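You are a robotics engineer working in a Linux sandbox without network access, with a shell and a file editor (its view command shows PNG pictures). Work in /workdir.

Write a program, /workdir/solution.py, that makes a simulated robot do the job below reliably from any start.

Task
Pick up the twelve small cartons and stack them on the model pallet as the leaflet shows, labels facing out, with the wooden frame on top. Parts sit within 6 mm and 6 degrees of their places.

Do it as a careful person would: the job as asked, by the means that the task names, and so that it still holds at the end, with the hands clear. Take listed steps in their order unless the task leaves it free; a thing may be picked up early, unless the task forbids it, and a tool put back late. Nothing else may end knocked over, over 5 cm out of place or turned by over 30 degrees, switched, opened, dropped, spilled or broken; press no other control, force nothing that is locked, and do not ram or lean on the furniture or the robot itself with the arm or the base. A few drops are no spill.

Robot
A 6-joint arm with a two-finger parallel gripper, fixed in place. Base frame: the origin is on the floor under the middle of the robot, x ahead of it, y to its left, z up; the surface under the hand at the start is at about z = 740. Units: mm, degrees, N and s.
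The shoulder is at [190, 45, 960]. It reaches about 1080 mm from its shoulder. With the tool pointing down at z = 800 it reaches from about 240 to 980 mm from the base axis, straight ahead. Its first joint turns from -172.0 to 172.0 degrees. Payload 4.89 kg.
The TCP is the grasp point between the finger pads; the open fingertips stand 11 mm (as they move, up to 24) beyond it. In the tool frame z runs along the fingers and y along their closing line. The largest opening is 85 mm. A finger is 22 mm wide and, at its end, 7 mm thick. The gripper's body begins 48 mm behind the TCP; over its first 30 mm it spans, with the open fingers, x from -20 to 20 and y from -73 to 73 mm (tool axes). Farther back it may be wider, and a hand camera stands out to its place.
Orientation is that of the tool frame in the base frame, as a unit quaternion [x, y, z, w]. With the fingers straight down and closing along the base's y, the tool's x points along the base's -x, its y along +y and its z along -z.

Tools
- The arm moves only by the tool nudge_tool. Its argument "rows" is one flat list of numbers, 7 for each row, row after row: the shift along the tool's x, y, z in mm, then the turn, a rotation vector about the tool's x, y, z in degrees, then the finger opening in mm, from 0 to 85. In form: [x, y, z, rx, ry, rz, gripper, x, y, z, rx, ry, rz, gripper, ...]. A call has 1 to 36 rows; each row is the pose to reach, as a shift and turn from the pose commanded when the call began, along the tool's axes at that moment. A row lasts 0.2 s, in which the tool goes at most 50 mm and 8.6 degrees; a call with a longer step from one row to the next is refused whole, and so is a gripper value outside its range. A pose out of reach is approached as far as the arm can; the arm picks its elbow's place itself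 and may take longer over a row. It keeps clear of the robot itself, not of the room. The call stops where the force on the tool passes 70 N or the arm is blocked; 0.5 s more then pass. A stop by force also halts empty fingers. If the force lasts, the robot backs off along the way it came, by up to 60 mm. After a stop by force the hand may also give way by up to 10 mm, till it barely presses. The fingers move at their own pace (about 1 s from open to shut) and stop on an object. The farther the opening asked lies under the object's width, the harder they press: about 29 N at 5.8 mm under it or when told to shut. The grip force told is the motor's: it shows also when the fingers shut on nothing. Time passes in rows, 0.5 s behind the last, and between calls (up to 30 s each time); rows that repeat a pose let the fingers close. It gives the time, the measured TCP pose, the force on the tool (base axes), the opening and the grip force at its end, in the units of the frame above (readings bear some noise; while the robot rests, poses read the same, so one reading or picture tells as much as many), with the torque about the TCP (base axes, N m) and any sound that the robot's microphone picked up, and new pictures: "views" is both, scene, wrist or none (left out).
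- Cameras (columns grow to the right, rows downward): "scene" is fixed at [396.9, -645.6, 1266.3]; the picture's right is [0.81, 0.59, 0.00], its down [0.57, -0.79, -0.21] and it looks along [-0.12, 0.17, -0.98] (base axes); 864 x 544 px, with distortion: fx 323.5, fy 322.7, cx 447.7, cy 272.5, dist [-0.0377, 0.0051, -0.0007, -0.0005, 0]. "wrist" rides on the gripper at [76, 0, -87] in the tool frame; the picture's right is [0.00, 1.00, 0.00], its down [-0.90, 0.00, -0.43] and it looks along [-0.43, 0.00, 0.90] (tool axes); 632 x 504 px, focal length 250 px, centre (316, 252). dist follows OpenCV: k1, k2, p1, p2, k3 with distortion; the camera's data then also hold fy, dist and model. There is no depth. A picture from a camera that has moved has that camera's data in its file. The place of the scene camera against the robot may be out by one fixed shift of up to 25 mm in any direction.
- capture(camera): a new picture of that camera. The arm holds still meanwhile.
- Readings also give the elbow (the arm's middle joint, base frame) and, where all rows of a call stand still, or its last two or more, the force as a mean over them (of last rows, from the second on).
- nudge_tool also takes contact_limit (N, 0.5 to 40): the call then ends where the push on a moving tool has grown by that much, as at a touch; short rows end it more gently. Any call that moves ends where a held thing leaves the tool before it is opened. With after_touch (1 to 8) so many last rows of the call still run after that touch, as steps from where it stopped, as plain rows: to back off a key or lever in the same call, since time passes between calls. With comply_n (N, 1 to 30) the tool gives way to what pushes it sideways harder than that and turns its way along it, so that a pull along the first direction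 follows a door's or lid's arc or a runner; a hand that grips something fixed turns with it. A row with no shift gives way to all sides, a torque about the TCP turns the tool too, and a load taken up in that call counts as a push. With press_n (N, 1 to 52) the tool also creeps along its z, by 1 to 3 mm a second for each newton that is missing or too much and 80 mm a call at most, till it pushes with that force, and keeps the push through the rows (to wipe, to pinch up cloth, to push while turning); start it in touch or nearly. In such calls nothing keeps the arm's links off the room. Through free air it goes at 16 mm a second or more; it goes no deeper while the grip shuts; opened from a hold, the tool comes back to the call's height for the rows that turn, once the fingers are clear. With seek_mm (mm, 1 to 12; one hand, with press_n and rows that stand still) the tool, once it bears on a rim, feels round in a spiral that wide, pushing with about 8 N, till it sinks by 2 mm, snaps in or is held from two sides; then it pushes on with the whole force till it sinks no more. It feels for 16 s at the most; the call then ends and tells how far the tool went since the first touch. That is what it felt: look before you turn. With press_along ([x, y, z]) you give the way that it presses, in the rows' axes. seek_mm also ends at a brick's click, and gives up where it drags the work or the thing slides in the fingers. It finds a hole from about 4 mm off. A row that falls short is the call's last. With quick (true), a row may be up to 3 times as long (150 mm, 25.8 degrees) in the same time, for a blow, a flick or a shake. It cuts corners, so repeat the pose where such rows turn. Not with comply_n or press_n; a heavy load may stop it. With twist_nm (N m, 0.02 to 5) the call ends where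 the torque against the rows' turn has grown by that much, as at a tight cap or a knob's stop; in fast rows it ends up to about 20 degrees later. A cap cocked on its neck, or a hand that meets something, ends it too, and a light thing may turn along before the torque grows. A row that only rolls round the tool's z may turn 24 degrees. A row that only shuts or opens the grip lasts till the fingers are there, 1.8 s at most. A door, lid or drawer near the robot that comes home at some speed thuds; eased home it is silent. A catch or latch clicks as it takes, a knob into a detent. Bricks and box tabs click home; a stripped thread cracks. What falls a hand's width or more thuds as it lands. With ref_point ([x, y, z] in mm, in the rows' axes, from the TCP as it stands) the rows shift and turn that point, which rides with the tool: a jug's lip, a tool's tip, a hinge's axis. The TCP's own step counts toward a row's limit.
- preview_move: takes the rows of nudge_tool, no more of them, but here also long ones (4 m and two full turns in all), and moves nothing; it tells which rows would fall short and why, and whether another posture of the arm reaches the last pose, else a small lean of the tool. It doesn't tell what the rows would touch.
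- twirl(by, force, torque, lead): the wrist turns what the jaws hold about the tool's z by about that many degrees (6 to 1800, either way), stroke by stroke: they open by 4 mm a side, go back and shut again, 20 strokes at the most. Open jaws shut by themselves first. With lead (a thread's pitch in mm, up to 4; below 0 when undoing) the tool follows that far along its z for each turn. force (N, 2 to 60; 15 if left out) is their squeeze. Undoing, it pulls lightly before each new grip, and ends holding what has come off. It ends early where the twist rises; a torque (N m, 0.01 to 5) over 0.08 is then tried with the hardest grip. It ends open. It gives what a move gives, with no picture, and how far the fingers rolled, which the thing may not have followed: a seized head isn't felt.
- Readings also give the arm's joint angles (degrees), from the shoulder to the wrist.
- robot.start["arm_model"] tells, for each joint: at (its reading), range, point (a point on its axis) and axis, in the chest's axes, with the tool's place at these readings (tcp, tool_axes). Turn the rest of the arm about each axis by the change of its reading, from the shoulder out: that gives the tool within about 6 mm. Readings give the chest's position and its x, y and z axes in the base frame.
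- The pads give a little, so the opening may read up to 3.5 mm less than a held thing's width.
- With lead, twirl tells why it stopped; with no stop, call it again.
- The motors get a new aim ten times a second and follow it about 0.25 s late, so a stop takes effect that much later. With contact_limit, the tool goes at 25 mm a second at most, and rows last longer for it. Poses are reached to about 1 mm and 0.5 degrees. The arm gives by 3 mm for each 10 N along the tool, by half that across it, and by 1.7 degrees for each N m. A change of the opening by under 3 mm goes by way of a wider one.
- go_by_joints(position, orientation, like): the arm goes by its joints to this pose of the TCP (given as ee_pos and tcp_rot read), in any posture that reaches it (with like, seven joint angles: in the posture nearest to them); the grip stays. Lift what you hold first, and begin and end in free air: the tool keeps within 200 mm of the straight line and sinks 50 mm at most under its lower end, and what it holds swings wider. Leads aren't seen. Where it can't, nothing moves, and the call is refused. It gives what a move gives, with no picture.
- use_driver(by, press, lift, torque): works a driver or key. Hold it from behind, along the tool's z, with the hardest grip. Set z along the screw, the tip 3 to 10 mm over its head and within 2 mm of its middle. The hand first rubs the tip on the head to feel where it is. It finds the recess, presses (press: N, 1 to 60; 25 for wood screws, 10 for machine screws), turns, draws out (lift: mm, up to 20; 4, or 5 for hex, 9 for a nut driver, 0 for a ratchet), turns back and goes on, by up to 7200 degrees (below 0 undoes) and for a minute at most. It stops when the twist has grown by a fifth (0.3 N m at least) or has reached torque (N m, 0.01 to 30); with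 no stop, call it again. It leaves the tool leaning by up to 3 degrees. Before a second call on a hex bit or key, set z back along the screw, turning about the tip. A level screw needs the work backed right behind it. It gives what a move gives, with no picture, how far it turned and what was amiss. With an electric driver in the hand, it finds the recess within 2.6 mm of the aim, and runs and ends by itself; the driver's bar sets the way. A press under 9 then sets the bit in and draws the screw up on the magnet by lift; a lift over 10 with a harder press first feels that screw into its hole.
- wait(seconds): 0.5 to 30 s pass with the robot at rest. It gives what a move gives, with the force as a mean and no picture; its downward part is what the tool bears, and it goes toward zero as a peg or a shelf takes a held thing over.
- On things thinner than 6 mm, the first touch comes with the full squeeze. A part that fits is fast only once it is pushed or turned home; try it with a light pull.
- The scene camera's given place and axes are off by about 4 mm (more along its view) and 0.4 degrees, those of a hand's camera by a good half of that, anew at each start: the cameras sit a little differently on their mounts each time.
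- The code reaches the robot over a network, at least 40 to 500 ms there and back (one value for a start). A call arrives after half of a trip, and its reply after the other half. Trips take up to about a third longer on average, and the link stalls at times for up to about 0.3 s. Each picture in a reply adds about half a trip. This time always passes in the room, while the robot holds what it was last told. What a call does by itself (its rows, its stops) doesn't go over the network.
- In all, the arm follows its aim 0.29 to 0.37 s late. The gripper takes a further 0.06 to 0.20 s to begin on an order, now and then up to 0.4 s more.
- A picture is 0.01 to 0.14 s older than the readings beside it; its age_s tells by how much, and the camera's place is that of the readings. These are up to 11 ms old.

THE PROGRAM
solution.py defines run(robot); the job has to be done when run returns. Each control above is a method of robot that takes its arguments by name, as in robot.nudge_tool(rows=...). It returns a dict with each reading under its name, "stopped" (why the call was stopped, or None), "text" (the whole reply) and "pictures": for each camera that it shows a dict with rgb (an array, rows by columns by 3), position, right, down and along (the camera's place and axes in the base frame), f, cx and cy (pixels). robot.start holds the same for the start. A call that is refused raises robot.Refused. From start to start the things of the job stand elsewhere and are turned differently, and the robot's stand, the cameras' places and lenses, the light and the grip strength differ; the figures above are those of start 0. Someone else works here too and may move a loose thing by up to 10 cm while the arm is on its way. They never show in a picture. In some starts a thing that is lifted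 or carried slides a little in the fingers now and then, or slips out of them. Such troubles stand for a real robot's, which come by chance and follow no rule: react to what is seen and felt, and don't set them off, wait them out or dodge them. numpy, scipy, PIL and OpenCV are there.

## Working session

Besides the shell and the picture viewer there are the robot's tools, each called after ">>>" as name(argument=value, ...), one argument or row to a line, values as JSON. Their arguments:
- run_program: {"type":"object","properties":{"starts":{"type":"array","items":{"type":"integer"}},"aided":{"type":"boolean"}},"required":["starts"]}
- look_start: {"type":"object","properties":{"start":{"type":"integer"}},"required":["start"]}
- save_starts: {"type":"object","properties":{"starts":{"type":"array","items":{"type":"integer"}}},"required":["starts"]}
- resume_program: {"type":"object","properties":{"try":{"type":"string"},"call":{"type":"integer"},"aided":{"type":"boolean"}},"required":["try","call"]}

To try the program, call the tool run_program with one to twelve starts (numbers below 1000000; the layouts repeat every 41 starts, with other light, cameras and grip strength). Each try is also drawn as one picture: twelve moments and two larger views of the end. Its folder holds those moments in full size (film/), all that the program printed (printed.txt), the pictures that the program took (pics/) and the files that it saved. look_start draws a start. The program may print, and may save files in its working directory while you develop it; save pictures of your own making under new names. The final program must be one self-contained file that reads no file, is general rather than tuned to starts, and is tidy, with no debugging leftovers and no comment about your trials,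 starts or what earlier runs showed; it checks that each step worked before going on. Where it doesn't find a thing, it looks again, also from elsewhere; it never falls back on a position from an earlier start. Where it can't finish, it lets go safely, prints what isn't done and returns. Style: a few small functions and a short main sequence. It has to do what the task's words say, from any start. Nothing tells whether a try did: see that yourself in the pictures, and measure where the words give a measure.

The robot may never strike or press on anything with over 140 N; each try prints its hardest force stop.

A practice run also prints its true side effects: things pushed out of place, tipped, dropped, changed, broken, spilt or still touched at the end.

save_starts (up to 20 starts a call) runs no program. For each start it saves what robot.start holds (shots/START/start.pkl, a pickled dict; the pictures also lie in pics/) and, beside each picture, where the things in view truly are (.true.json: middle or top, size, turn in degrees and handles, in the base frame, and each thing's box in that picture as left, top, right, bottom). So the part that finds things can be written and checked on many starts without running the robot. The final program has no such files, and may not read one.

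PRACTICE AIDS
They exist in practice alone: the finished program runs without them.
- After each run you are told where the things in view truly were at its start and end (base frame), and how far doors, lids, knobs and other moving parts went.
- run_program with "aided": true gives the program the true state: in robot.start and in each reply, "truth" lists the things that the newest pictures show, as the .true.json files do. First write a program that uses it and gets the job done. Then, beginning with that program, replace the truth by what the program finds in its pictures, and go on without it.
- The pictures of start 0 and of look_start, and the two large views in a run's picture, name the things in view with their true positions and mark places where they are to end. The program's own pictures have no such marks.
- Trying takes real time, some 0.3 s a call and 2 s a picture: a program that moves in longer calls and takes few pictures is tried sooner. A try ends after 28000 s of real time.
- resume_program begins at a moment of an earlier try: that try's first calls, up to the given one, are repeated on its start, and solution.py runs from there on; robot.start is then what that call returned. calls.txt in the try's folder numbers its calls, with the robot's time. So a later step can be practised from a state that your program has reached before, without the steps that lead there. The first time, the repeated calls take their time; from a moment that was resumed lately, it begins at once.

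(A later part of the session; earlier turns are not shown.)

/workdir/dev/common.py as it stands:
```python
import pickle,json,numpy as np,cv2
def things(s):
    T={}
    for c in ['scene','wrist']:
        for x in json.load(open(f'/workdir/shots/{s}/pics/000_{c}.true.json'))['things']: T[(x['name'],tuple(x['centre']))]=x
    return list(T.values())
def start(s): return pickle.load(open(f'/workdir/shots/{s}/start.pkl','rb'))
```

```bash
cd /workdir; cat > dev/aided.py <<'E'
import numpy as np, pickle
from scipy.spatial.transform import Rotation as Rot

def turn(yaw):
    c,s=np.cos(np.radians(yaw)),np.sin(np.radians(yaw))
    return np.array([[c,-s,0],[s,c,0],[0,0,1.]])
def tool_axes(pose):
    return turn(pose[3])@np.diag([1.,-1,-1])@Rot.from_euler('y',pose[4],degrees=True).as_matrix()
def tip(opening):
    y=37-(85-opening)/2
    return 11+np.sqrt(57.5**2-y*y)-44
def wrap(a): return (a+180)%360-180
def kin(pose):
    R=tool_axes(pose);W=pose[:3]-242*R[:,2]-[60,0,960]
    j=np.arctan2(W[1],W[0])-np.arcsin(134/np.hypot(W[0],W[1]))
    u=np.array([np.cos(j),np.sin(j),0]);a=np.array([-u[1],u[0],0])
    e=np.cross(R[:,2],a);e/=np.linalg.norm(e);V=W-100*e
    return np.hypot(V@u,V[2]),np.degrees(j),np.degrees(np.arctan2(e@R[:,1],-e@R[:,0]))
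def ok(pose):
    e,j1,j6=kin(pose); return e<808 and abs(j6)<171
def grid(lo,hi,d):
    g=np.stack(np.meshgrid(*[np.linspace(a,b,int((b-a)/d)+2) for a,b in zip(lo,hi)]),-1).reshape(-1,3)
    return g[((g==lo)|(g==hi)).any(1)]
def handpts(o):
    h,t=o/2,tip(o)
    P=[grid([-11,h,t-38],[11,h+14,t],7),grid([-20,0,-48],[20,h+34,t-38],12),grid([-20,0,-95],[20,73,-45],15),grid([-57,0,-130],[101,30,-83],20)]
    P=np.vstack(P);return np.vstack([P,P*[1,-1,1]])
HP={o:handpts(o) for o in(58,62,68)}
def clear(pose,o,obs):
    P=HP[o]@tool_axes(pose).T+pose[:3];m=99
    for c,yaw,size in obs:
        if np.hypot(*(c-pose[:3])[:2])>260: continue
        m=min(m,(np.abs((P-c)@turn(yaw))-np.array(size)/2).max(1).min())
    return m

def run(robot):
    class S: r=robot.start; yaw=None; grip=85
    log=[]
    def now():
        R=Rot.from_quat(S.r['tcp_rot']).as_matrix();j=S.r['joint angles']
        yaw=np.degrees(np.arctan2(R[1,1],R[0,1]))+90; ref=j[0]+180-j[6]
        return np.array([*S.r['ee_pos'],ref+wrap(yaw-ref),np.degrees(np.arctan2(R[2,0],-R[2,2]))])
    def go(*goals,grip=None,step=45,hold=2,tag='',**kw):
        if grip is not None: S.grip=grip
        a=now();path=[]
        for g in goals:
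            g=np.array(g,float);e,j1,j6=kin(g);ref=j1+180-j6;g[3]=ref+wrap(g[3]-ref)
            n=int(max(np.linalg.norm((g-a)[:3])/step,np.linalg.norm((g-a)[3:])/7.5))+1
            path+=[a+(g-a)*i/n for i in range(1,n+1)];a=g
        path+=[a]*hold
        while path:
            p0=np.array(S.r['ee_pos']);R0=Rot.from_quat(S.r['tcp_rot']).as_matrix();y0=now()[3]
            n=0
            while n<min(36,len(path)) and abs(path[n][3]-y0)<165: n+=1
            rows=[[*(R0.T@(q[:3]-p0)),*Rot.from_matrix(R0.T@tool_axes(q)).as_rotvec(degrees=True),S.grip] for q in path[:n]]
            path=path[n:]
            k=dict(kw)
            if path: k.pop('views',None)
            S.r=r=robot.nudge_tool(rows=[float(x) for x in np.ravel(rows)],**k)
            d={a_:b for a_,b in r.items() if a_!='pictures'};d['tag']=tag;d['cams']={c:{a_:b for a_,b in p.items() if a_!='rgb'} for c,p in r.get('pictures',{}).items()};log.append(d)
            extra=[l for l in r['text'].split('\n') if l.split(':')[0] not in('time_s','ee_pos','tcp_rot','force','mean force','ft_torque','opening','grasp_force','joint angles','elbow','chest position','chest axes',"joints allow a turn about the tool's z of",'truth')]
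            print(len(log),r['time_s'],tag,np.round(now(),1),r['opening'],r['grasp_force'],r['force'],[x[:150] for x in extra])
            if r['stopped']: break
        return S.r
    def T(name): return [t for t in S.r['truth'] if t['name']==name]
    def near(name,p): return min(T(name),key=lambda t:np.linalg.norm(np.array(t['centre'])-p))
    world={}
    def note():
        for t in S.r['truth']: world[(t['name'],tuple(t['centre']))]=t
    note()
    try:
        for b in(-75,-45,-15):
            go([60+620*np.cos(np.radians(b)),620*np.sin(np.radians(b)),1090,b+180,0],views='both' if b==-15 else 'wrist',tag='survey');note()
        P=[t for t in world.values() if t['name']=='model pallet'][0];pc=np.array(P['centre'],float);py=P['yaw']
        for yaw,z in((135,860),(45,900),(225,900),(290,860)):
            go([*(pc+turn(yaw)@[-20,0,0])[:2],z,yaw,0],views='wrist',tag='calib');note()
        loose=[t for t in world.values() if t['name']=='small carton'];F=[t for t in world.values() if t['name']=='top frame'][0]
        print(len(loose),[t for t in world.values() if t['name']=='leaflet'])
        placed=[];box=lambda t:(np.array(t['centre'],float),t['yaw'],t['size'])
        while len(placed)<12:
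            n=len(placed);L=n//4;sg=(-1,1,-1)[L];k=(n%4)*sg+(1 if sg<0 else 1)
            sy=py+90*k;sp=pc+turn(sy)@[26.5*sg,-51.5,0];sp[2]=767+21+42*L
            best=None
            for t in loose:
                c=np.array(t['centre'],float)
                obs=[box(x) for x in loose+[F,P] if x is not t]+placed
                for flip in(0,180):
                  for off in(0,-10,10,-20,20,-28,28):
                    g=np.array([*(c+turn(t['yaw'])@[off,0,13]),t['yaw']+flip,0]);pl=np.array([*(sp+turn(sy)@[off,0,13]),sy+flip,0])
                    if not(ok(g) and ok(g+[0,0,80,0,0]) and ok(pl)) or clear(pl,62,placed)<4: continue
                    for o in(68,58):
                        cl=clear(g,o,obs)
                        cost=np.hypot(*(c-pc)[:2])+abs(off)*2+(68-o)*3+max(0,8-cl)*30
                        if best is None or cost<best[0]: best=(cost,t,flip,off,o,cl)
            if best is None:
                t=min(loose,key=lambda t:np.hypot(t['centre'][0]-60,t['centre'][1]))
                p=np.array(t['centre'],float);u=p-[60,0,p[2]];r=np.linalg.norm(u);u/=r;b=np.degrees(np.arctan2(u[1],u[0]))
                R=tool_axes([0,0,0,b+180,-45]);q=p+u*8+[0,0,21]-R[:,2]*24.5-R[:,0]*11
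                a=now();go([*a[:2],960,*a[3:]],[*(q-u*50)[:2],960,b+180,-45],[*(q+[0,0,25]-u*0),b+180,-45],grip=0,views='wrist',tag='predrag')
                go([*(q-[0,0,5]),b+180,-45],step=3,contact_limit=3,tag='touch')
                go(now()-[*(u*(r-860)),0,0],step=6,press_n=5,press_along=list(R.T@[0,0,-1]),tag='drag')
                go(now()+[0,0,80,0,0],views='wrist',tag='dragged')
                t.update(near('small carton',p-u*(r-860)));continue
            _,t,flip,off,o,cl=best;print('carton',n,t['centre'],t['yaw'],flip,off,o,cl)
            top=788+21+42*L
            for _ in range(3):
                c=np.array(t['centre'],float);g=np.array([*(c+turn(t['yaw'])@[off,0,13]),t['yaw']+flip,0])
                a=now();z=max(a[2],top+45)
                go([*a[:2],z,*a[3:]],[*g[:2],z,*g[3:]],g+[0,0,75,0,0],grip=o,views='wrist',tag='hover')
                cand=[x for x in T('small carton') if all(np.linalg.norm(np.array(x['centre'])-y['centre'])>5 for y in loose if y is not t) and np.abs(np.array(x['centre'])-pc)[:2].max()>75]
                t.update(min(cand,key=lambda x:np.linalg.norm(np.array(x['centre'])-c)))
                if np.linalg.norm(np.array(t['centre'])-c)<3: break
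                print('MOVED',c,t)
            go(g+[0,0,34,0,0],hold=0,tag='down')
            go(g,step=5,contact_limit=8,tag='down')
            go(now(),grip=40,hold=0,tag='shut')
            z=top+21+13+20
            pl=np.array([*(sp+turn(sy)@[off,0,13]),sy+flip,0])
            r=go([*g[:2],z,*g[3:]],[*pl[:2],z,*pl[3:]],views='wrist',tag='carry')
            if r['opening']<44 or r['stopped']:
                print('LOST');go(now()+[0,0,40,0,0],grip=85,views='both',tag='lost')
                cand=[x for x in T('small carton') if all(np.linalg.norm(np.array(x['centre'])-y['centre'])>3 for y in loose if y is not t) and all(np.linalg.norm(np.array(x['centre'])-y[0])>5 for y in placed)]
                print('LOST ->',cand)
                if len(cand)!=1 or cand[0]['tilt']>3 or cand[0]['centre'][2]>763: return
                t.update(cand[0]);continue
            h=near('small carton',now()[:3]);a=now();rel=turn(a[3]-flip).T@(np.array(h['centre'])-a[:3])
            print('INHAND',np.round(rel+[off,0,13],1),round(wrap(h['yaw']-a[3]+flip),1),h['tilt'])
            pl[:3]=sp-turn(sy)@[rel[0],0,rel[2]]
            out=turn(sy)@[3*sg,-3,0]
            go(pl+[*out[:2],z-pl[2],0,0],pl+[*out[:2],6,0,0],pl+[0,0,4,0,0],step=20,tag='lower')
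            go(pl-[0,0,4,0,0],step=1.5,contact_limit=2,tag='touch')
            go(now(),grip=62,hold=0,tag='open')
            go(now()+[0,0,80,0,0],views='wrist',tag='placed')
            h=near('small carton',sp);print('PLACED',np.round(np.array(h['centre'])-sp,1),wrap(h['yaw']-sy),h['tilt'])
            loose.remove(t);placed.append((sp,sy,[100,50,42]))
        best=None
        for _ in range(2):
            c=np.array(F['centre'],float)
            opts=[(np.array([*(c+turn(F['yaw']+90*k)@[0,-64,18.5]),F['yaw']+90*k+f,0]),f) for k in range(4) for f in(0,180)]
            g,f=min([x for x in opts if ok(x[0])],key=lambda x:abs(kin(x[0])[2])+np.hypot(x[0][0]-60,x[0][1]))
            a=now();go([*a[:2],max(a[2],950),*a[3:]],[*g[:2],950,*g[3:]],g+[0,0,90,0,0],grip=45,views='wrist',tag='fhover')
            F=near('top frame',c)
            if np.linalg.norm(F['centre']-c)<3: break
        go(g+[0,0,22,0,0],hold=0);go(g,step=4,contact_limit=8,tag='down');go(now(),grip=10,hold=0,tag='shut')
        pl=min([np.array([*(pc+turn(py+90*k)@[0,-64,0])[:2],893+8+18.5,py+90*k+f,0]) for k in range(4)],key=lambda x:abs(kin(x)[2]))
        go([*g[:2],950,*g[3:]],[*pl[:2],950,*pl[3:]],views='wrist',tag='fcarry')
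        print('INHAND',near('top frame',pc),now())
        go(pl+[0,0,8,0,0]);go(pl-[0,0,4,0,0],step=1.5,contact_limit=2,tag='touch');go(now(),grip=40,hold=0)
        go(now()+[0,0,80,0,0],views='wrist',tag='fplaced')
        print('PLACED',near('top frame',pc),pc)
        go([*pc[:2],1050,135,0],views='both',tag='end')
    finally:
        pickle.dump(log,open('log.pkl','wb'))
E
cp dev/aided.py solution.py
```

```text
(no output)
```

>>> run_program(
  starts=[0],
  aided=true,
)

```text
start 0: the program crashed; ended at 229 s after 96 calls; force stops 0; side effects: none; picture: runs/007_start0/film.png
truly, at the start (base frame, mm): small carton middle [199.0, -432.0, 761.0], turned -70.0 degrees; small carton middle [136.0, -556.0, 761.0], turned -112.0 degrees; small carton middle [234.0, -645.0, 761.0], turned 45.0 degrees; small carton middle [291.0, -785.0, 761.0], turned -11.0 degrees; small carton middle [-11.0, -613.0, 761.0], turned 33.0 degrees; small carton middle [41.0, -713.0, 761.0], turned -100.0 degrees; small carton middle [122.0, -815.0, 761.0], turned -125.0 degrees; small carton middle [224.0, -923.0, 761.0], turned -93.0 degrees; small carton middle [401.0, -164.0, 761.0], turned 38.0 degrees; small carton middle [404.0, -282.0, 761.0], turned 63.0 degrees; small carton middle [565.0, -448.0, 761.0], turned -30.0 degrees; small carton middle [702.0, -396.0, 761.0], turned 58.0 degrees; top frame middle [625.0, -108.0, 748.0], turned 54.0 degrees; model pallet middle [357.0, -499.0, 755.0], turned -135.0 degrees
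truly, at the end (base frame, mm): small carton middle [303.0, -516.0, 788.0], turned -45.0 degrees; small carton middle [340.0, -554.0, 830.0], turned -45.0 degrees; small carton middle [339.0, -444.0, 788.0], turned -135.0 degrees; small carton middle [411.0, -517.0, 830.0], turned 45.0 degrees; small carton middle [-11.0, -613.0, 761.0], turned 33.0 degrees; small carton middle [25.0, -718.0, 761.0], turned -108.0 degrees; small carton middle [122.0, -815.0, 761.0], turned -125.0 degrees; small carton middle [224.0, -923.0, 761.0], turned -93.0 degrees; small carton middle [376.0, -442.0, 830.0], turned 135.0 degrees; small carton middle [374.0, -552.0, 788.0], turned 46.0 degrees; small carton middle [413.0, -481.0, 788.0], turned 135.0 degrees; small carton middle [302.0, -482.0, 830.0], turned -135.0 degrees; top frame middle [625.0, -108.0, 748.0], turned 54.0 degrees; model pallet middle [357.0, -499.0, 755.0], turned -135.0 degrees
 -0.3, 0.5] []
PLACED [ 0.2 -0.7  0. ] 0.0 0
carton 8 [41.0, -713.0, 761.0] -100.0 180 0 68 26.185324098690458
87 215.5 hover [ 4.160e+01 -7.161e+02  8.521e+02  8.020e+01 -2.000e-01] 68.9 0.0 [0.3, 0.0, -0.1] []
88 216.4 down [ 4.060e+01 -7.136e+02  8.084e+02  8.020e+01  2.000e-01] 68.9 0.1 [0.3, 0.9, -0.1] []
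89 218.9 down [ 4.130e+01 -7.113e+02  7.725e+02  7.990e+01 -2.000e-01] 68.9 0.1 [0.2, 0.1, 0.9] []
90 220.5 shut [ 4.110e+01 -7.105e+02  7.727e+02  7.990e+01 -2.000e-01] 49.2 22.7 [0.5, -0.7, 0.9] []
91 222.6 carry [ 1.137e+02 -6.606e+02  9.480e+02  9.520e+01 -2.000e-01] 40.9 0.0 [1.5, 1.4, 2.1] ['stopped in row 8: the held thing left the tool; the commanded pose is now the measured one']
LOST
92 223.9 lost [ 1.107e+02 -6.623e+02  9.841e+02  9.490e+01 -1.000e-01] 85.2 0.1 [-0.5, -0.6, 0.0] []
LOST -> [{'name': 'small carton', 'centre': [25.0, -718.0, 761.0], 'size': [100.0, 50.0, 42.0], 'yaw': -108.0, 'tilt': 0, 'foot_top_z': [740.0, 782.0]}]
carton 8 [-11.0, -613.0, 761.0] 33.0 0 0 68 7.84307499683451
93 226.9 hover [  -4.9 -615.4  984.5   36.    -0. ] 68.2 0.1 [-0.8, 0.5, -0.4] ["out of reach, approached as far as the arm can: row 10 (row 10: the arm would meet the robot's body; short by 7.0 mm and 3.0 degrees)"]
94 227.8 down [-4.900e+00 -6.155e+02  9.758e+02  3.610e+01  1.000e-01] 68.2 0.1 [0.2, 0.0, 0.2] ["out of reach, approached as far as the arm can: row 1 (row 1: the arm would meet the robot's body; short by 36.0 mm and 1.0 degrees)"]
95 228.8 down [  -4.9 -615.6  975.9   36.1    0. ] 68.2 0.1 [-0.5, 0.1, -0.8] ["out of reach, approached as far as the arm can: row 1 (row 1: the arm would meet the robot's body; short by 3.0 mm and 0.0 degrees)"]
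Traceback (most recent call last):
  File "solution.py", line 115, in run
    go(g,step=5,contact_limit=8,tag='down')
    ~~^^^^^^^^^^^^^^^^^^^^^^^^^^^^^^^^^^^^^
  File "solution.py", line 59, in go
    S.r=r=robot.nudge_tool(rows=[float(x) for x in np.ravel(rows)],**k)
          ~~~~~~~~~~~~~~~~^^^^^^^^^^^^^^^^^^^^^^^^^^^^^^^^^^^^^^^^^^^^^
Refused: row 1 steps farther than a row can; nothing moved
```

```bash
cd /workdir; cut -c1-230 runs/007_start0/printed.txt | head -48; grep -E "INHAND|PLACED" runs/007_start0/printed.txt; python3 - <<'E'
import pickle
L=pickle.load(open('/workdir/runs/007_start0/log.pkl','rb'))
for d in L[-4:]: print(d['text'][:900]);print()
E
```

```text
1 3.3 survey [ 2.2180e+02 -5.9880e+02  1.0895e+03  1.0510e+02  2.0000e-01] 85.5 0.0 [0.5, -0.1, 0.5] []
2 6.1 survey [ 496.  -438.7 1090.1  134.9    0. ] 85.5 0.0 [0.3, 0.2, 0.2] []
3 8.8 survey [ 660.8 -158.1 1092.3  165.1    0. ] 85.5 0.1 [0.3, 0.6, 0.0] []
4 12.4 calib [ 3.708e+02 -5.206e+02  8.582e+02  1.350e+02 -3.000e-01] 85.5 0.0 [-0.4, 0.9, 1.0] []
5 16.0 calib [ 3.418e+02 -5.090e+02  9.018e+02  4.500e+01  1.000e-01] 85.5 0.1 [-0.6, 0.5, 0.0] []
6 21.1 calib [ 3.691e+02 -4.868e+02  8.991e+02  2.100e+02 -1.000e-01] 85.5 0.1 [0.2, 1.3, 0.6] []
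7 22.6 calib [ 3.715e+02 -4.852e+02  8.992e+02  2.249e+02 -1.000e-01] 85.5 0.1 [0.5, 0.0, -0.3] []
8 27.8 calib [ 3.594e+02 -4.828e+02  8.788e+02  6.240e+01 -1.000e-01] 85.5 0.1 [0.7, 0.6, 0.8] []
9 32.5 calib [ 3.480e+02 -4.810e+02  8.593e+02 -6.850e+01  4.000e-01] 85.5 0.0 [0.0, 0.1, -1.4] ['out of reach, approached as far as the arm can: row 20 (row 20: joint 6 at its end (1 is at the shoulder); short by 3.0 mm and 1.0 d
12 [{'name': 'leaflet', 'centre': [605.0, -733.0, 873.0], 'size': [420.0, 193.0, 265.0], 'yaw': -133.0, 'tilt': 0, 'foot_top_z': [740.0, 1005.0]}]
carton 0 [199.0, -432.0, 761.0] -70.0 0 0 68 28.207235609533868
10 35.2 hover [ 1.973e+02 -4.312e+02  8.493e+02 -6.990e+01 -1.000e-01] 68.7 0.1 [0.4, -0.8, -0.5] []
11 36.1 down [ 1.995e+02 -4.308e+02  8.077e+02 -6.990e+01 -2.000e-01] 68.7 0.1 [0.5, -0.4, -0.2] []
12 38.6 down [ 199.8 -433.3  775.4  -69.9    0. ] 68.7 0.0 [-0.1, 0.1, -1.0] []
13 40.2 shut [ 1.998e+02 -4.333e+02  7.756e+02 -7.050e+01 -1.000e-01] 49.2 24.0 [0.3, 0.4, 0.0] []
14 42.5 carry [ 3.017e+02 -5.178e+02  8.651e+02 -4.500e+01  3.000e-01] 49.2 24.0 [0.9, -0.6, -1.8] []
INHAND [-2.5  0.1 -2.1] 0.0 1
15 44.6 lower [ 3.041e+02 -5.176e+02  8.051e+02 -4.450e+01 -1.000e-01] 49.2 24.3 [-0.4, 0.6, -0.8] []
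16 46.0 touch [ 304.3 -517.6  802.4  -45.    -0. ] 49.2 24.3 [-0.7, -0.3, 0.4] ["stopped in row 4: the force on the tool changed by as much as was asked; the commanded pose now lies on the row's line, as far along as the tool got"
17 47.6 open [ 303.7 -516.7  802.5  -45.    -0. ] 62.9 0.1 [-0.4, -0.1, 0.3] []
18 49.1 placed [ 304.  -514.5  884.   -45.    -0. ] 62.9 0.1 [1.1, 0.6, -0.3] []
PLACED [1.2 0.7 0. ] 0.0 0
carton 1 [234.0, -645.0, 761.0] 45.0 0 0 68 28.79505195700991
19 53.5 hover [ 2.337e+02 -6.480e+02  8.464e+02  4.500e+01  1.000e-01] 68.7 0.0 [-0.5, -0.2, 0.4] []
20 54.4 down [ 2.345e+02 -6.436e+02  8.101e+02  4.510e+01 -4.000e-01] 68.7 0.0 [-0.4, -0.3, 0.1] []
21 57.1 down [ 2.330e+02 -6.459e+02  7.733e+02  4.510e+01  1.000e-01] 68.7 0.0 [0.4, 0.1, 0.0] []
22 58.6 shut [ 233.1 -646.   773.7   45.1    0. ] 49.1 23.0 [0.3, 0.0, 0.7] []
23 64.2 carry [ 3.270e+02 -4.690e+02  8.629e+02  2.028e+02  1.000e-01] 49.1 22.7 [-1.1, -1.4, -0.5] []
24 65.8 carry [ 3.406e+02 -4.440e+02  8.651e+02  2.252e+02 -2.000e-01] 49.1 22.3 [-0.4, 1.1, -1.4] []
INHAND [ 1.1  0.3 -5.1] -0.2 1
25 68.0 lower [ 3.415e+02 -4.429e+02  8.084e+02  2.252e+02 -2.000e-01] 49.1 23.1 [0.9, -0.2, -0.3] []
26 69.3 touch [ 340.7 -443.7  806.5  225.     0. ] 49.1 23.4 [-0.1, 0.3, -1.4] ["stopped in row 4: the force on the tool changed by as much as was asked; the commanded pose now lies on the row's line, as far along as the tool got"
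27 70.8 open [ 3.404e+02 -4.428e+02  8.065e+02  2.250e+02  4.000e-01] 63.0 0.1 [0.5, -0.6, -0.1] []
28 72.3 placed [ 340.9 -442.   886.1  225.2    0. ] 63.0 0.1 [-0.1, 0.6, 0.0] []
PLACED [-0.3 -0.2  0. ] 0.0 0
carton 2 [565.0, -448.0, 761.0] -30.0 0 0 68 32.281319237608756
29 78.0 hover [ 481.4 -447.6  887.5   64.7    0. ] 68.6 0.1 [-0.3, 0.8, 0.2] []
30 81.9 hover [ 5.620e+02 -4.498e+02  8.488e+02 -3.010e+01  3.000e-01] 68.6 0.1 [0.3, 0.0, -1.0] []
31 82.8 down [ 5.646e+02 -4.482e+02  8.058e+02 -3.010e+01  1.000e-01] 68.6 0.1 [-0.2, 0.5, -0.7] []
32 85.3 down [ 5.661e+02 -4.454e+02  7.757e+02 -3.010e+01  3.000e-01] 68.6 0.0 [-0.7, -0.5, -0.2] []
33 86.8 shut [ 5.664e+02 -4.446e+02  7.764e+02 -2.970e+01 -2.000e-01] 49.1 25.7 [-0.6, -0.5, 1.1] []
34 92.9 carry [ 4.120e+02 -4.818e+02  8.638e+02  1.350e+02 -3.000e-01] 49.1 25.2 [0.1, -0.7, -1.0] []
INHAND [-0.1  0.1 -2.8] 0.0 0
35 95.1 lower [ 4.117e+02 -4.807e+02  8.072e+02  1.350e+02  2.000e-01] 49.1 25.6 [-0.2, -0.1, -1.5] []
36 96.6 touch [ 4.133e+02 -4.812e+02  8.037e+02  1.350e+02  1.000e-01] 49.1 25.4 [-0.3, 0.2, 0.4] ["stopped in row 5: the force on the tool changed by as much as was asked; the commanded pose now lies on the row's line, as far alo
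37 98.1 open [ 4.130e+02 -4.803e+02  8.037e+02  1.350e+02  1.000e-01] 62.3 0.0 [0.0, 0.1, -0.1] []
38 99.6 placed [ 4.127e+02 -4.835e+02  8.842e+02  1.350e+02  2.000e-01] 62.3 0.0 [-0.5, -0.7, -0.6] []
PLACED [0.8 0.3 0. ] 0.0 0
INHAND [-2.5  0.1 -2.1] 0.0 1
PLACED [1.2 0.7 0. ] 0.0 0
INHAND [ 1.1  0.3 -5.1] -0.2 1
PLACED [-0.3 -0.2  0. ] 0.0 0
INHAND [-0.1  0.1 -2.8] 0.0 0
PLACED [0.8 0.3 0. ] 0.0 0
INHAND [-2.8 -1.1 -1. ] 0.8 1
PLACED [-0.7  2.2  0. ] 1.0 0
INHAND [ 0.6  0.2 -0.8] -0.1 0
PLACED [0.7 0.2 0. ] 0.0 0
INHAND [ 3.   0.2 -1.9] 0.2 0
PLACED [-1.2 -0.3  0. ] 0.0 0
INHAND [ 4.2 -0.1 -4.2] -0.1 2
PLACED [1.3 1.8 0. ] 0.0 0
INHAND [0.8 0.  1.2] -0.3 0
PLACED [ 0.2 -0.7  0. ] 0.0 0
time_s: 223.9
ee_pos: [110.7, -662.3, 984.1]
tcp_rot: [0.676, 0.737, -0.001, 0.0]
force: [-0.5, -0.6, 0.0]
mean force: [0.25, 0.7, 0.7]
ft_torque: [-0.02, -0.01, 0.01]
opening: 85.2
grasp_force: 0.1
joint angles: [-97.3, 24.6, 0.0, 83.2, 107.9, 90.1, -12.2]
elbow: [46.9, -176.4, 1349.0]
joints allow a turn about the tool's z of: [180.0, -160.0]
chest position: [0.0, 0.1, 960.2]
chest axes: [[1.0, 0.0, 0.0], [0.0, 1.0, 0.0], [0.0, 0.0, 1.0]]

time_s: 226.9
ee_pos: [-4.9, -615.4, 984.5]
tcp_rot: [0.951, 0.309, 0.0, 0.001]
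force: [-0.8, 0.5, -0.4]
ft_torque: [0.0, -0.02, 0.0]
opening: 68.2
grasp_force: 0.1
joint angles: [-108.6, 18.7, 0.0, 91.6, 110.3, 89.9, 35.4]
elbow: [24.7, -133.8, 1361.5]
out of reach, approached as far as the arm can: row 10 (row 10: the arm would meet the robot's body; short by 7.0 mm and 3.0 degrees)
joints allow a turn about the tool's z of: [140.0, -210.0]
chest position: [0.0, 0.1, 960.2]
chest axes: [[1.0, 0.0, 0.0], [0.0, 1.0, 0.0], [0.0, 0.0, 1.0]]

time_s: 227.8
ee_pos: [-4.9, -615.5, 975.8]
tcp_rot: [0.951, 0.31, 0.001, 0.0]
force: [0.2, 0.0, 0.2]
ft_torque: [0.02, -0.01, -0.02]
opening: 68.2
grasp_force: 0.1
joint angles: [-108.5, 19.2, 0.0, 92.3, 111.5, 89.9, 35.4]
elbow: [22.6, -133.3, 1361.6]
out of reach, approached as far as the arm can: row 1 (row 1: the arm would meet the robot's body; short by 36.0 mm and 1.0 degrees)
joints allow a turn about the tool's z of: [130.0, -210.0]
chest position: [0.0, 0.1, 960.2]
chest axes: [[1.0, 0.0, 0.0], [0.0, 1.0, 0.0], [0.0, 0.0, 1.0]]

time_s: 228.8
ee_pos: [-4.9, -615.6, 975.9]
tcp_rot: [0.951, 0.31, 0.0, 0.0]
force: [-0.5, 0.1, -0.8]
ft_torque: [0.0, -0.01, 0.01]
opening: 68.2
grasp_force: 0.1
joint angles: [-108.5, 19.1, 0.0, 92.3, 111.5, 89.9, 35.4]
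elbow: [22.6, -133.3, 1361.6]
out of reach, approached as far as the arm can: row 1 (row 1: the arm would meet the robot's body; short by 3.0 mm and 0.0 degrees)
joints allow a turn about the tool's z of: [130.0, -210.0]
chest position: [0.0, 0.1, 960.2]
chest axes: [[1.0, 0.0, 0.0], [0.0, 1.0, 0.0], [0.0, 0.0, 1.0]]
```

View /workdir/runs/007_start0/film.png

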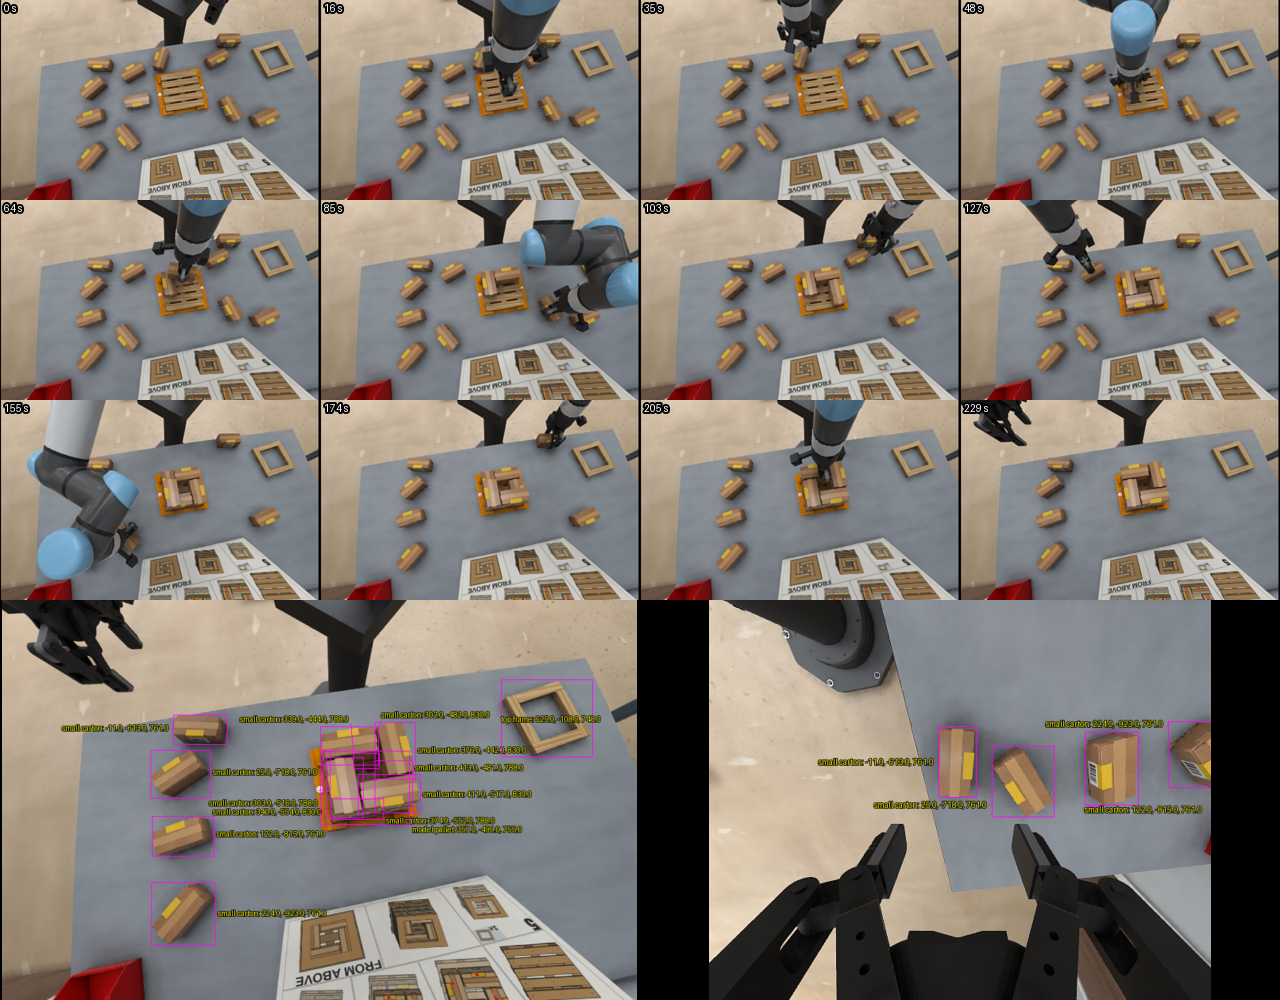

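```bash
cd /workdir; cat > solution.py <<'E'
import numpy as np, pickle
from scipy.spatial.transform import Rotation as Rot
def down(yaw, pitch=0):
    c,s=np.cos(np.radians(yaw)),np.sin(np.radians(yaw))
    return np.array([[c,s,0],[s,-c,0],[0,0,-1.]])@Rot.from_euler('y',pitch,degrees=True).as_matrix()
def run(robot):
    r=robot.start;p0=np.array(r['ee_pos']);R0=Rot.from_quat(r['tcp_rot']).as_matrix()
    def row(p,R): return [*(R0.T@(p-p0)),*Rot.from_matrix(R0.T@R).as_rotvec(degrees=True),85]
    first=True
    for z in (775,860,960,1090):
      for rad in (420,520,620,720,820):
        rows=[];js=list(range(-96,-132,-2))
        for j in js:
            b=np.radians(j)+np.arcsin(134/rad)
            rows+=row(np.array([60+rad*np.cos(b),rad*np.sin(b),z]),down(90))
        a=robot.preview_move(rows=[float(x) for x in rows])
        if first: print(a);first=False
        print(z,rad,a['text'][:170].replace('\n',' | '))
    print(robot.preview_move(rows=[float(x) for x in row(p0+[0,0,10],R0)]))
E
python3 - <<'E'
import sys; sys.path.insert(0,'/workdir/dev')
from common import *
for s in range(40):
    o=[]
    for t in things(s):
        c=np.array(t['centre']);r=np.hypot(c[0]-60,c[1]);j=np.degrees(np.arctan2(c[1],c[0]-60)-np.arcsin(134/r))
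        if j<-100: o.append((int(j),int(r)))
    if o: print(s,o,start(s)['joint angles'][:2])
E
```

```text
0 [(-109, 617), (-102, 713)] [-70.8, 0.8]
5 [(-104, 688)] [-42.7, 6.8]
7 [(-103, 529)] [-35.7, 5.8]
8 [(-103, 721)] [-113.2, 3.3]
10 [(-105, 666)] [-66.1, 2.5]
21 [(-102, 723)] [-71.3, -4.8]
24 [(-104, 566)] [-75.3, -6.3]
26 [(-101, 681)] [-79.6, 16.8]
27 [(-105, 602)] [-101.0, 10.7]
31 [(-100, 816)] [-112.4, 41.8]
36 [(-100, 675)] [-23.1, 0.3]
39 [(-103, 670)] [-44.0, 4.4]
```

>>> run_program(
  starts=[0],
)

```text
start 0: the program ran to its end; ended at 1 s after 21 calls; force stops 0; side effects: none; picture: runs/008_start0/film.png
truly, at the start (base frame, mm): small carton middle [199.0, -432.0, 761.0], turned -70.0 degrees; small carton middle [136.0, -556.0, 761.0], turned -112.0 degrees; small carton middle [234.0, -645.0, 761.0], turned 45.0 degrees; small carton middle [291.0, -785.0, 761.0], turned -11.0 degrees; small carton middle [-11.0, -613.0, 761.0], turned 33.0 degrees; small carton middle [41.0, -713.0, 761.0], turned -100.0 degrees; small carton middle [122.0, -815.0, 761.0], turned -125.0 degrees; small carton middle [224.0, -923.0, 761.0], turned -93.0 degrees; small carton middle [401.0, -164.0, 761.0], turned 38.0 degrees; small carton middle [404.0, -282.0, 761.0], turned 63.0 degrees; small carton middle [565.0, -448.0, 761.0], turned -30.0 degrees; small carton middle [702.0, -396.0, 761.0], turned 58.0 degrees; top frame middle [625.0, -108.0, 748.0], turned 54.0 degrees; model pallet middle [357.0, -499.0, 755.0], turned -135.0 degrees
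truly, at the end (base frame, mm): small carton middle [199.0, -432.0, 761.0], turned -70.0 degrees; small carton middle [136.0, -556.0, 761.0], turned -112.0 degrees; small carton middle [234.0, -645.0, 761.0], turned 45.0 degrees; small carton middle [291.0, -785.0, 761.0], turned -11.0 degrees; small carton middle [-11.0, -613.0, 761.0], turned 33.0 degrees; small carton middle [41.0, -713.0, 761.0], turned -100.0 degrees; small carton middle [122.0, -815.0, 761.0], turned -125.0 degrees; small carton middle [224.0, -923.0, 761.0], turned -93.0 degrees; small carton middle [401.0, -164.0, 761.0], turned 38.0 degrees; small carton middle [404.0, -282.0, 761.0], turned 63.0 degrees; small carton middle [565.0, -448.0, 761.0], turned -30.0 degrees; small carton middle [702.0, -396.0, 761.0], turned 58.0 degrees; top frame middle [625.0, -108.0, 748.0], turned 54.0 degrees; model pallet middle [357.0, -499.0, 755.0], turned -135.0 degrees
0 every row is in reach
860 420 would fall short: row 8, 9, 10, 11, 12, 13, 14, 15, 16, 17, 18 (row 8: the arm would meet the robot's body; short by 9.0 mm and 0.0 degrees; no clear posture reaches the 
860 520 would fall short: row 10, 11, 12, 13, 14, 15, 16, 17, 18 (row 10: the arm would meet the robot's body; short by 17.0 mm and 0.0 degrees; no clear posture reaches the last
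860 620 would fall short: row 9, 10, 11, 12, 13, 14, 15, 16, 17, 18 (row 9: the arm would meet the robot's body; short by 22.0 mm and 0.0 degrees; no clear posture reaches the la
860 720 would fall short: row 11, 12, 13, 14, 15, 16, 17, 18 (row 11: the arm would meet the robot's body; short by 13.0 mm and 0.0 degrees; no clear posture reaches the last pos
860 820 every row is in reach
960 420 would fall short: row 7, 8, 9, 10, 11, 12, 13, 14, 15, 16, 17, 18 (row 7: the arm would meet the robot's body; short by 4.0 mm and 0.0 degrees; no clear posture reaches t
960 520 would fall short: row 11, 12, 13, 14, 15, 16, 17, 18 (row 11: the arm would meet the robot's body; short by 13.0 mm and 0.0 degrees; no clear posture reaches the last pos
960 620 would fall short: row 8, 9, 10, 11, 12, 13, 14, 15, 16, 17, 18 (row 8: the arm would meet the robot's body; short by 18.0 mm and 0.0 degrees; another posture of the arm r
960 720 would fall short: row 10, 11, 12, 13, 14, 15, 16, 17, 18 (row 10: the arm would meet the robot's body; short by 18.0 mm and 0.0 degrees; no clear posture reaches the last
960 820 would fall short: row 17, 18 (row 17: the arm would meet the robot's body; short by 31.0 mm and 0.0 degrees; no clear posture reaches the last pose from here)
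1090 420 would fall short: row 7, 8, 9, 10, 11, 12, 13, 14, 15, 16, 17, 18 (row 7: the arm would meet the robot's body; short by 7.0 mm and 0.0 degrees; no clear posture reaches t
1090 520 would fall short: row 11, 12, 13, 14, 15, 16, 17, 18 (row 11: the arm would meet the robot's body; short by 12.0 mm and 0.0 degrees; another posture of the arm reaches th
1090 620 would fall short: row 9, 10, 11, 12, 13, 14, 15, 16, 17, 18 (row 9: the arm would meet the robot's body; short by 25.0 mm and 0.0 degrees; another posture of the arm reac
1090 720 would fall short: row 9, 10, 11, 12, 13, 14, 15, 16, 17, 18 (row 9: the arm would meet the robot's body; short by 4.0 mm and 0.0 degrees; no clear posture reaches the las
1090 820 every row is in reach
{'stopped': None, 'text': 'every row is in reach', 'every row is in reach': '', 'pictures': {}}
```

```bash
cd /workdir; cat >> dev/common.py <<'E'
def turn(yaw):
    c,s=np.cos(np.radians(yaw)),np.sin(np.radians(yaw))
    return np.array([[c,-s,0],[s,c,0],[0,0,1.]])
def load(run):
    L=pickle.load(open(f'/workdir/runs/{run}/log.pkl','rb'));k=0;out=[]
    for d in L:
        if d.get('cams'):
            k+=1;d['pictures']={}
            for c,m in d['cams'].items():
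                d['pictures'][c]=dict(m,rgb=cv2.imread(f'/workdir/runs/{run}/pics/{k:03d}_{c}.png')[:,:,::-1].copy())
            d['k']=k;out.append(d)
    return out
def proj(c,P):
    Q=(P-c['position'])@np.array([c['right'],c['down'],c['along']]).T
    x,y=Q[...,0]/Q[...,2],Q[...,1]/Q[...,2];r2=x*x+y*y;d=c.get('dist',[0,0]);k=1+d[0]*r2+d[1]*r2*r2
    return (c['f']*x*k+c['cx']).astype('f4'),(c.get('fy',c['f'])*y*k+c['cy']).astype('f4')
def rect(c,o,ex,ey,w,h,s,lines=10):
    a,b=np.meshgrid(np.arange(-w,w,1/s),np.arange(h,-h,-1/s))
    im=cv2.remap(c['rgb'][:,:,::-1],*proj(c,o+a[...,None]*ex+b[...,None]*ey),cv2.INTER_CUBIC)
    if lines:
      for v in range(-(w//lines)*lines,w,lines):
        for u in range(-(h//lines)*lines,h,lines): cv2.circle(im,(int((v+w)*s),int((h-u)*s)),2 if u==0 or v==0 else 1,(255,0,0),-1)
    return im
def sheet(ims,n,name='/workdir/dev/a.png'):
    ims=list(ims)
    while len(ims)%n: ims.append(ims[0]*0)
    cv2.imwrite(name,np.vstack([np.hstack(ims[i:i+n]) for i in range(0,len(ims),n)]))
E
ls runs/007_start0/pics | tail -8; python3 - <<'E'
import sys; sys.path.insert(0,'/workdir/dev')
from common import *
L=load('007_start0')
print([(d['k'],d['tag']) for d in L])
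sheet([d['pictures']['wrist']['rgb'][:,:,::-1] for d in L if d['k'] in (1,2,4,8,9,10,18,19,28)],3)
ims=[]
for d in L:
    if d['tag']=='hover' and len(ims)<8:
        t=min([t for t in d['truth'] if t['name']=='small carton'],key=lambda t:np.linalg.norm(np.array(t['centre'])-d['ee_pos']))
        R=turn(t['yaw']);ims.append(rect(d['pictures']['wrist'],np.array(t['centre'])+[0,0,21],R[:,0],R[:,1],60,35,6))
sheet(ims,2,'/workdir/dev/b.png')
E
```

```text
119_wrist.json
119_wrist.png
120_scene.json
120_scene.png
120_wrist.json
120_wrist.png
121_wrist.json
121_wrist.png[ WARN:0@0.076] global loadsave.cpp:275 findDecoder imread_('/workdir/runs/007_start0/pics/003_scene.png'): can't open/read file: check file path/integrity
Traceback (most recent call last):
  File "<stdin>", line 3, in <module>
  File "/workdir/dev/common.py", line 17, in load
    d['pictures'][c]=dict(m,rgb=cv2.imread(f'/workdir/runs/{run}/pics/{k:03d}_{c}.png')[:,:,::-1].copy())
                                ~~~~~~~~~~~~~~~~~~~~~~~~~~~~~~~~~~~~~~~~~~~~~~~~~~~~~~~^^^^^^^^^^
TypeError: 'NoneType' object is not subscriptable
```

View /workdir/dev/a.png

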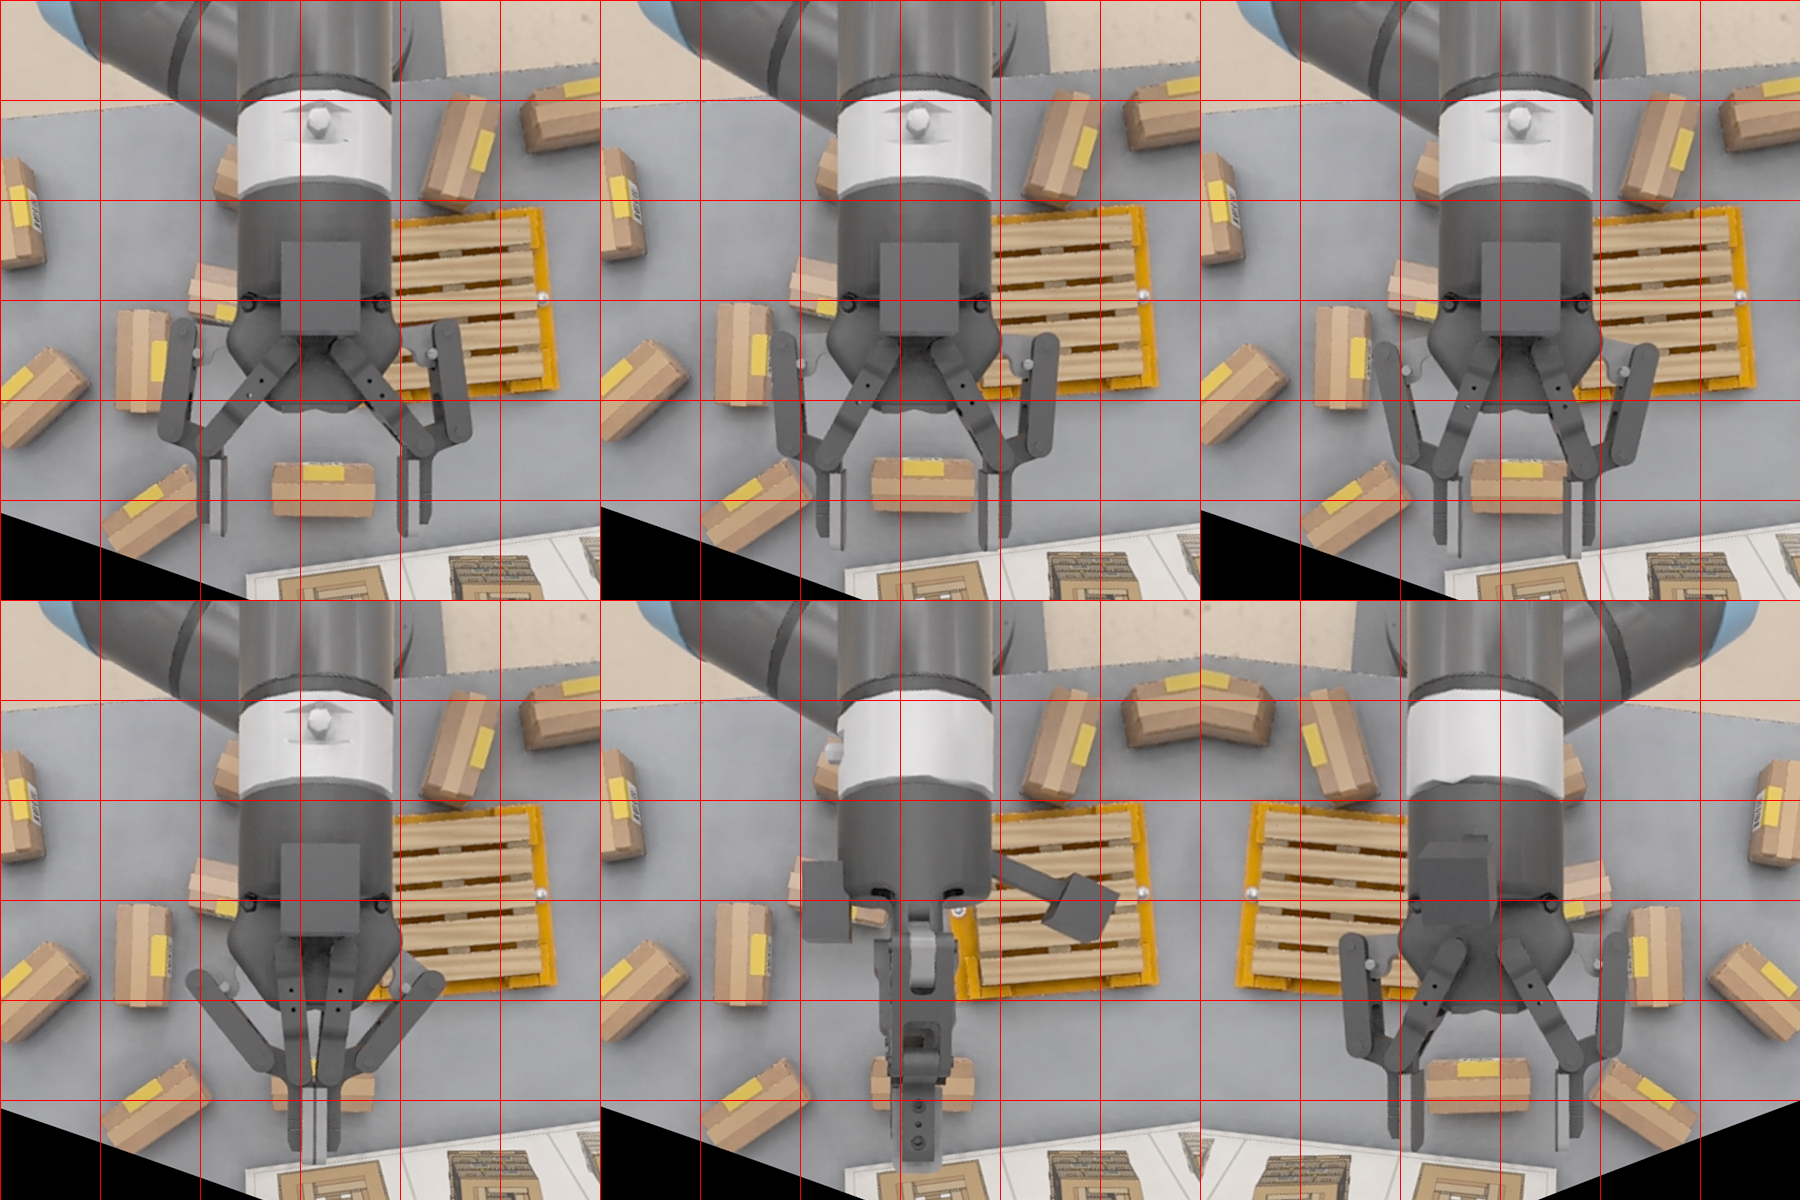

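View /workdir/dev/b.png

```text
The path /workdir/dev/b.png does not exist. Please provide a valid path.
```

```bash
cd /workdir; ls runs/007_start0/pics/*.png | wc -l; ls runs/007_start0/pics/ | grep png | tr '\n' ' ' | cut -c1-700; python3 - <<'E'
import pickle
L=pickle.load(open('/workdir/runs/007_start0/log.pkl','rb'))
print([(i+1,d['tag'],list(d['cams'])) for i,d in enumerate(L)][:20])
E
```

```text
39
000_scene.png 000_wrist.png 001_wrist.png 002_wrist.png 004_scene.png 004_wrist.png 005_wrist.png 006_wrist.png 010_wrist.png 013_wrist.png 014_wrist.png 019_wrist.png 025_wrist.png 026_wrist.png 034_wrist.png 039_wrist.png 042_wrist.png 047_wrist.png 053_wrist.png 054_wrist.png 059_wrist.png 064_wrist.png 067_wrist.png 074_wrist.png 079_wrist.png 080_wrist.png 085_wrist.png 090_wrist.png 091_wrist.png 096_wrist.png 101_wrist.png 102_wrist.png 108_wrist.png 113_wrist.png 114_wrist.png 119_wrist.png 120_scene.png 120_wrist.png 121_wrist.png 
[(1, 'survey', ['wrist']), (2, 'survey', ['wrist']), (3, 'survey', ['scene', 'wrist']), (4, 'calib', ['wrist']), (5, 'calib', ['wrist']), (6, 'calib', []), (7, 'calib', ['wrist']), (8, 'calib', []), (9, 'calib', ['wrist']), (10, 'hover', ['wrist']), (11, 'down', []), (12, 'down', []), (13, 'shut', []), (14, 'carry', ['wrist']), (15, 'lower', []), (16, 'touch', []), (17, 'open', []), (18, 'placed', ['wrist']), (19, 'hover', ['wrist']), (20, 'down', [])]
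```

```bash
cd /workdir; cat >> dev/common.py <<'E'
import glob
def load(run):
    L=pickle.load(open(f'/workdir/runs/{run}/log.pkl','rb'));k=0;out=[]
    files={c:[(f,json.load(open(f))) for f in sorted(glob.glob(f'/workdir/runs/{run}/pics/*_{c}.json'))[1:]] for c in('scene','wrist')}
    for d in L:
        if d.get('cams'):
            k+=1;d['pictures']={}
            for c,m in d['cams'].items():
                while files[c]:
                    f,j=files[c].pop(0)
                    if np.allclose(j['position'],m['position'],atol=.06) and abs(j['age_s']-m['age_s'])<1e-4: break
                d['pictures'][c]=dict(m,rgb=cv2.imread(f[:-4]+'png')[:,:,::-1].copy(),file=f[:-4]+'png')
            d['k']=k;out.append(d)
    return out
E
python3 - <<'E'
import sys; sys.path.insert(0,'/workdir/dev')
from common import *
L=load('007_start0')
sheet([d['pictures']['wrist']['rgb'][:,:,::-1] for d in L if d['k'] in (2,4,8,9,10,18,19,27,28)],3)
ims=[]
for d in L:
    if d['tag']=='hover' and len(ims)<6:
        t=min([t for t in d['truth'] if t['name']=='small carton'],key=lambda t:np.linalg.norm(np.array(t['centre'])-d['ee_pos']))
        R=turn(t['yaw']);ims.append(rect(d['pictures']['wrist'],np.array(t['centre'])+[0,0,21],R[:,0],R[:,1],60,35,6))
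sheet(ims,2,'/workdir/dev/b.png')
E
```

```text
(no output)
```

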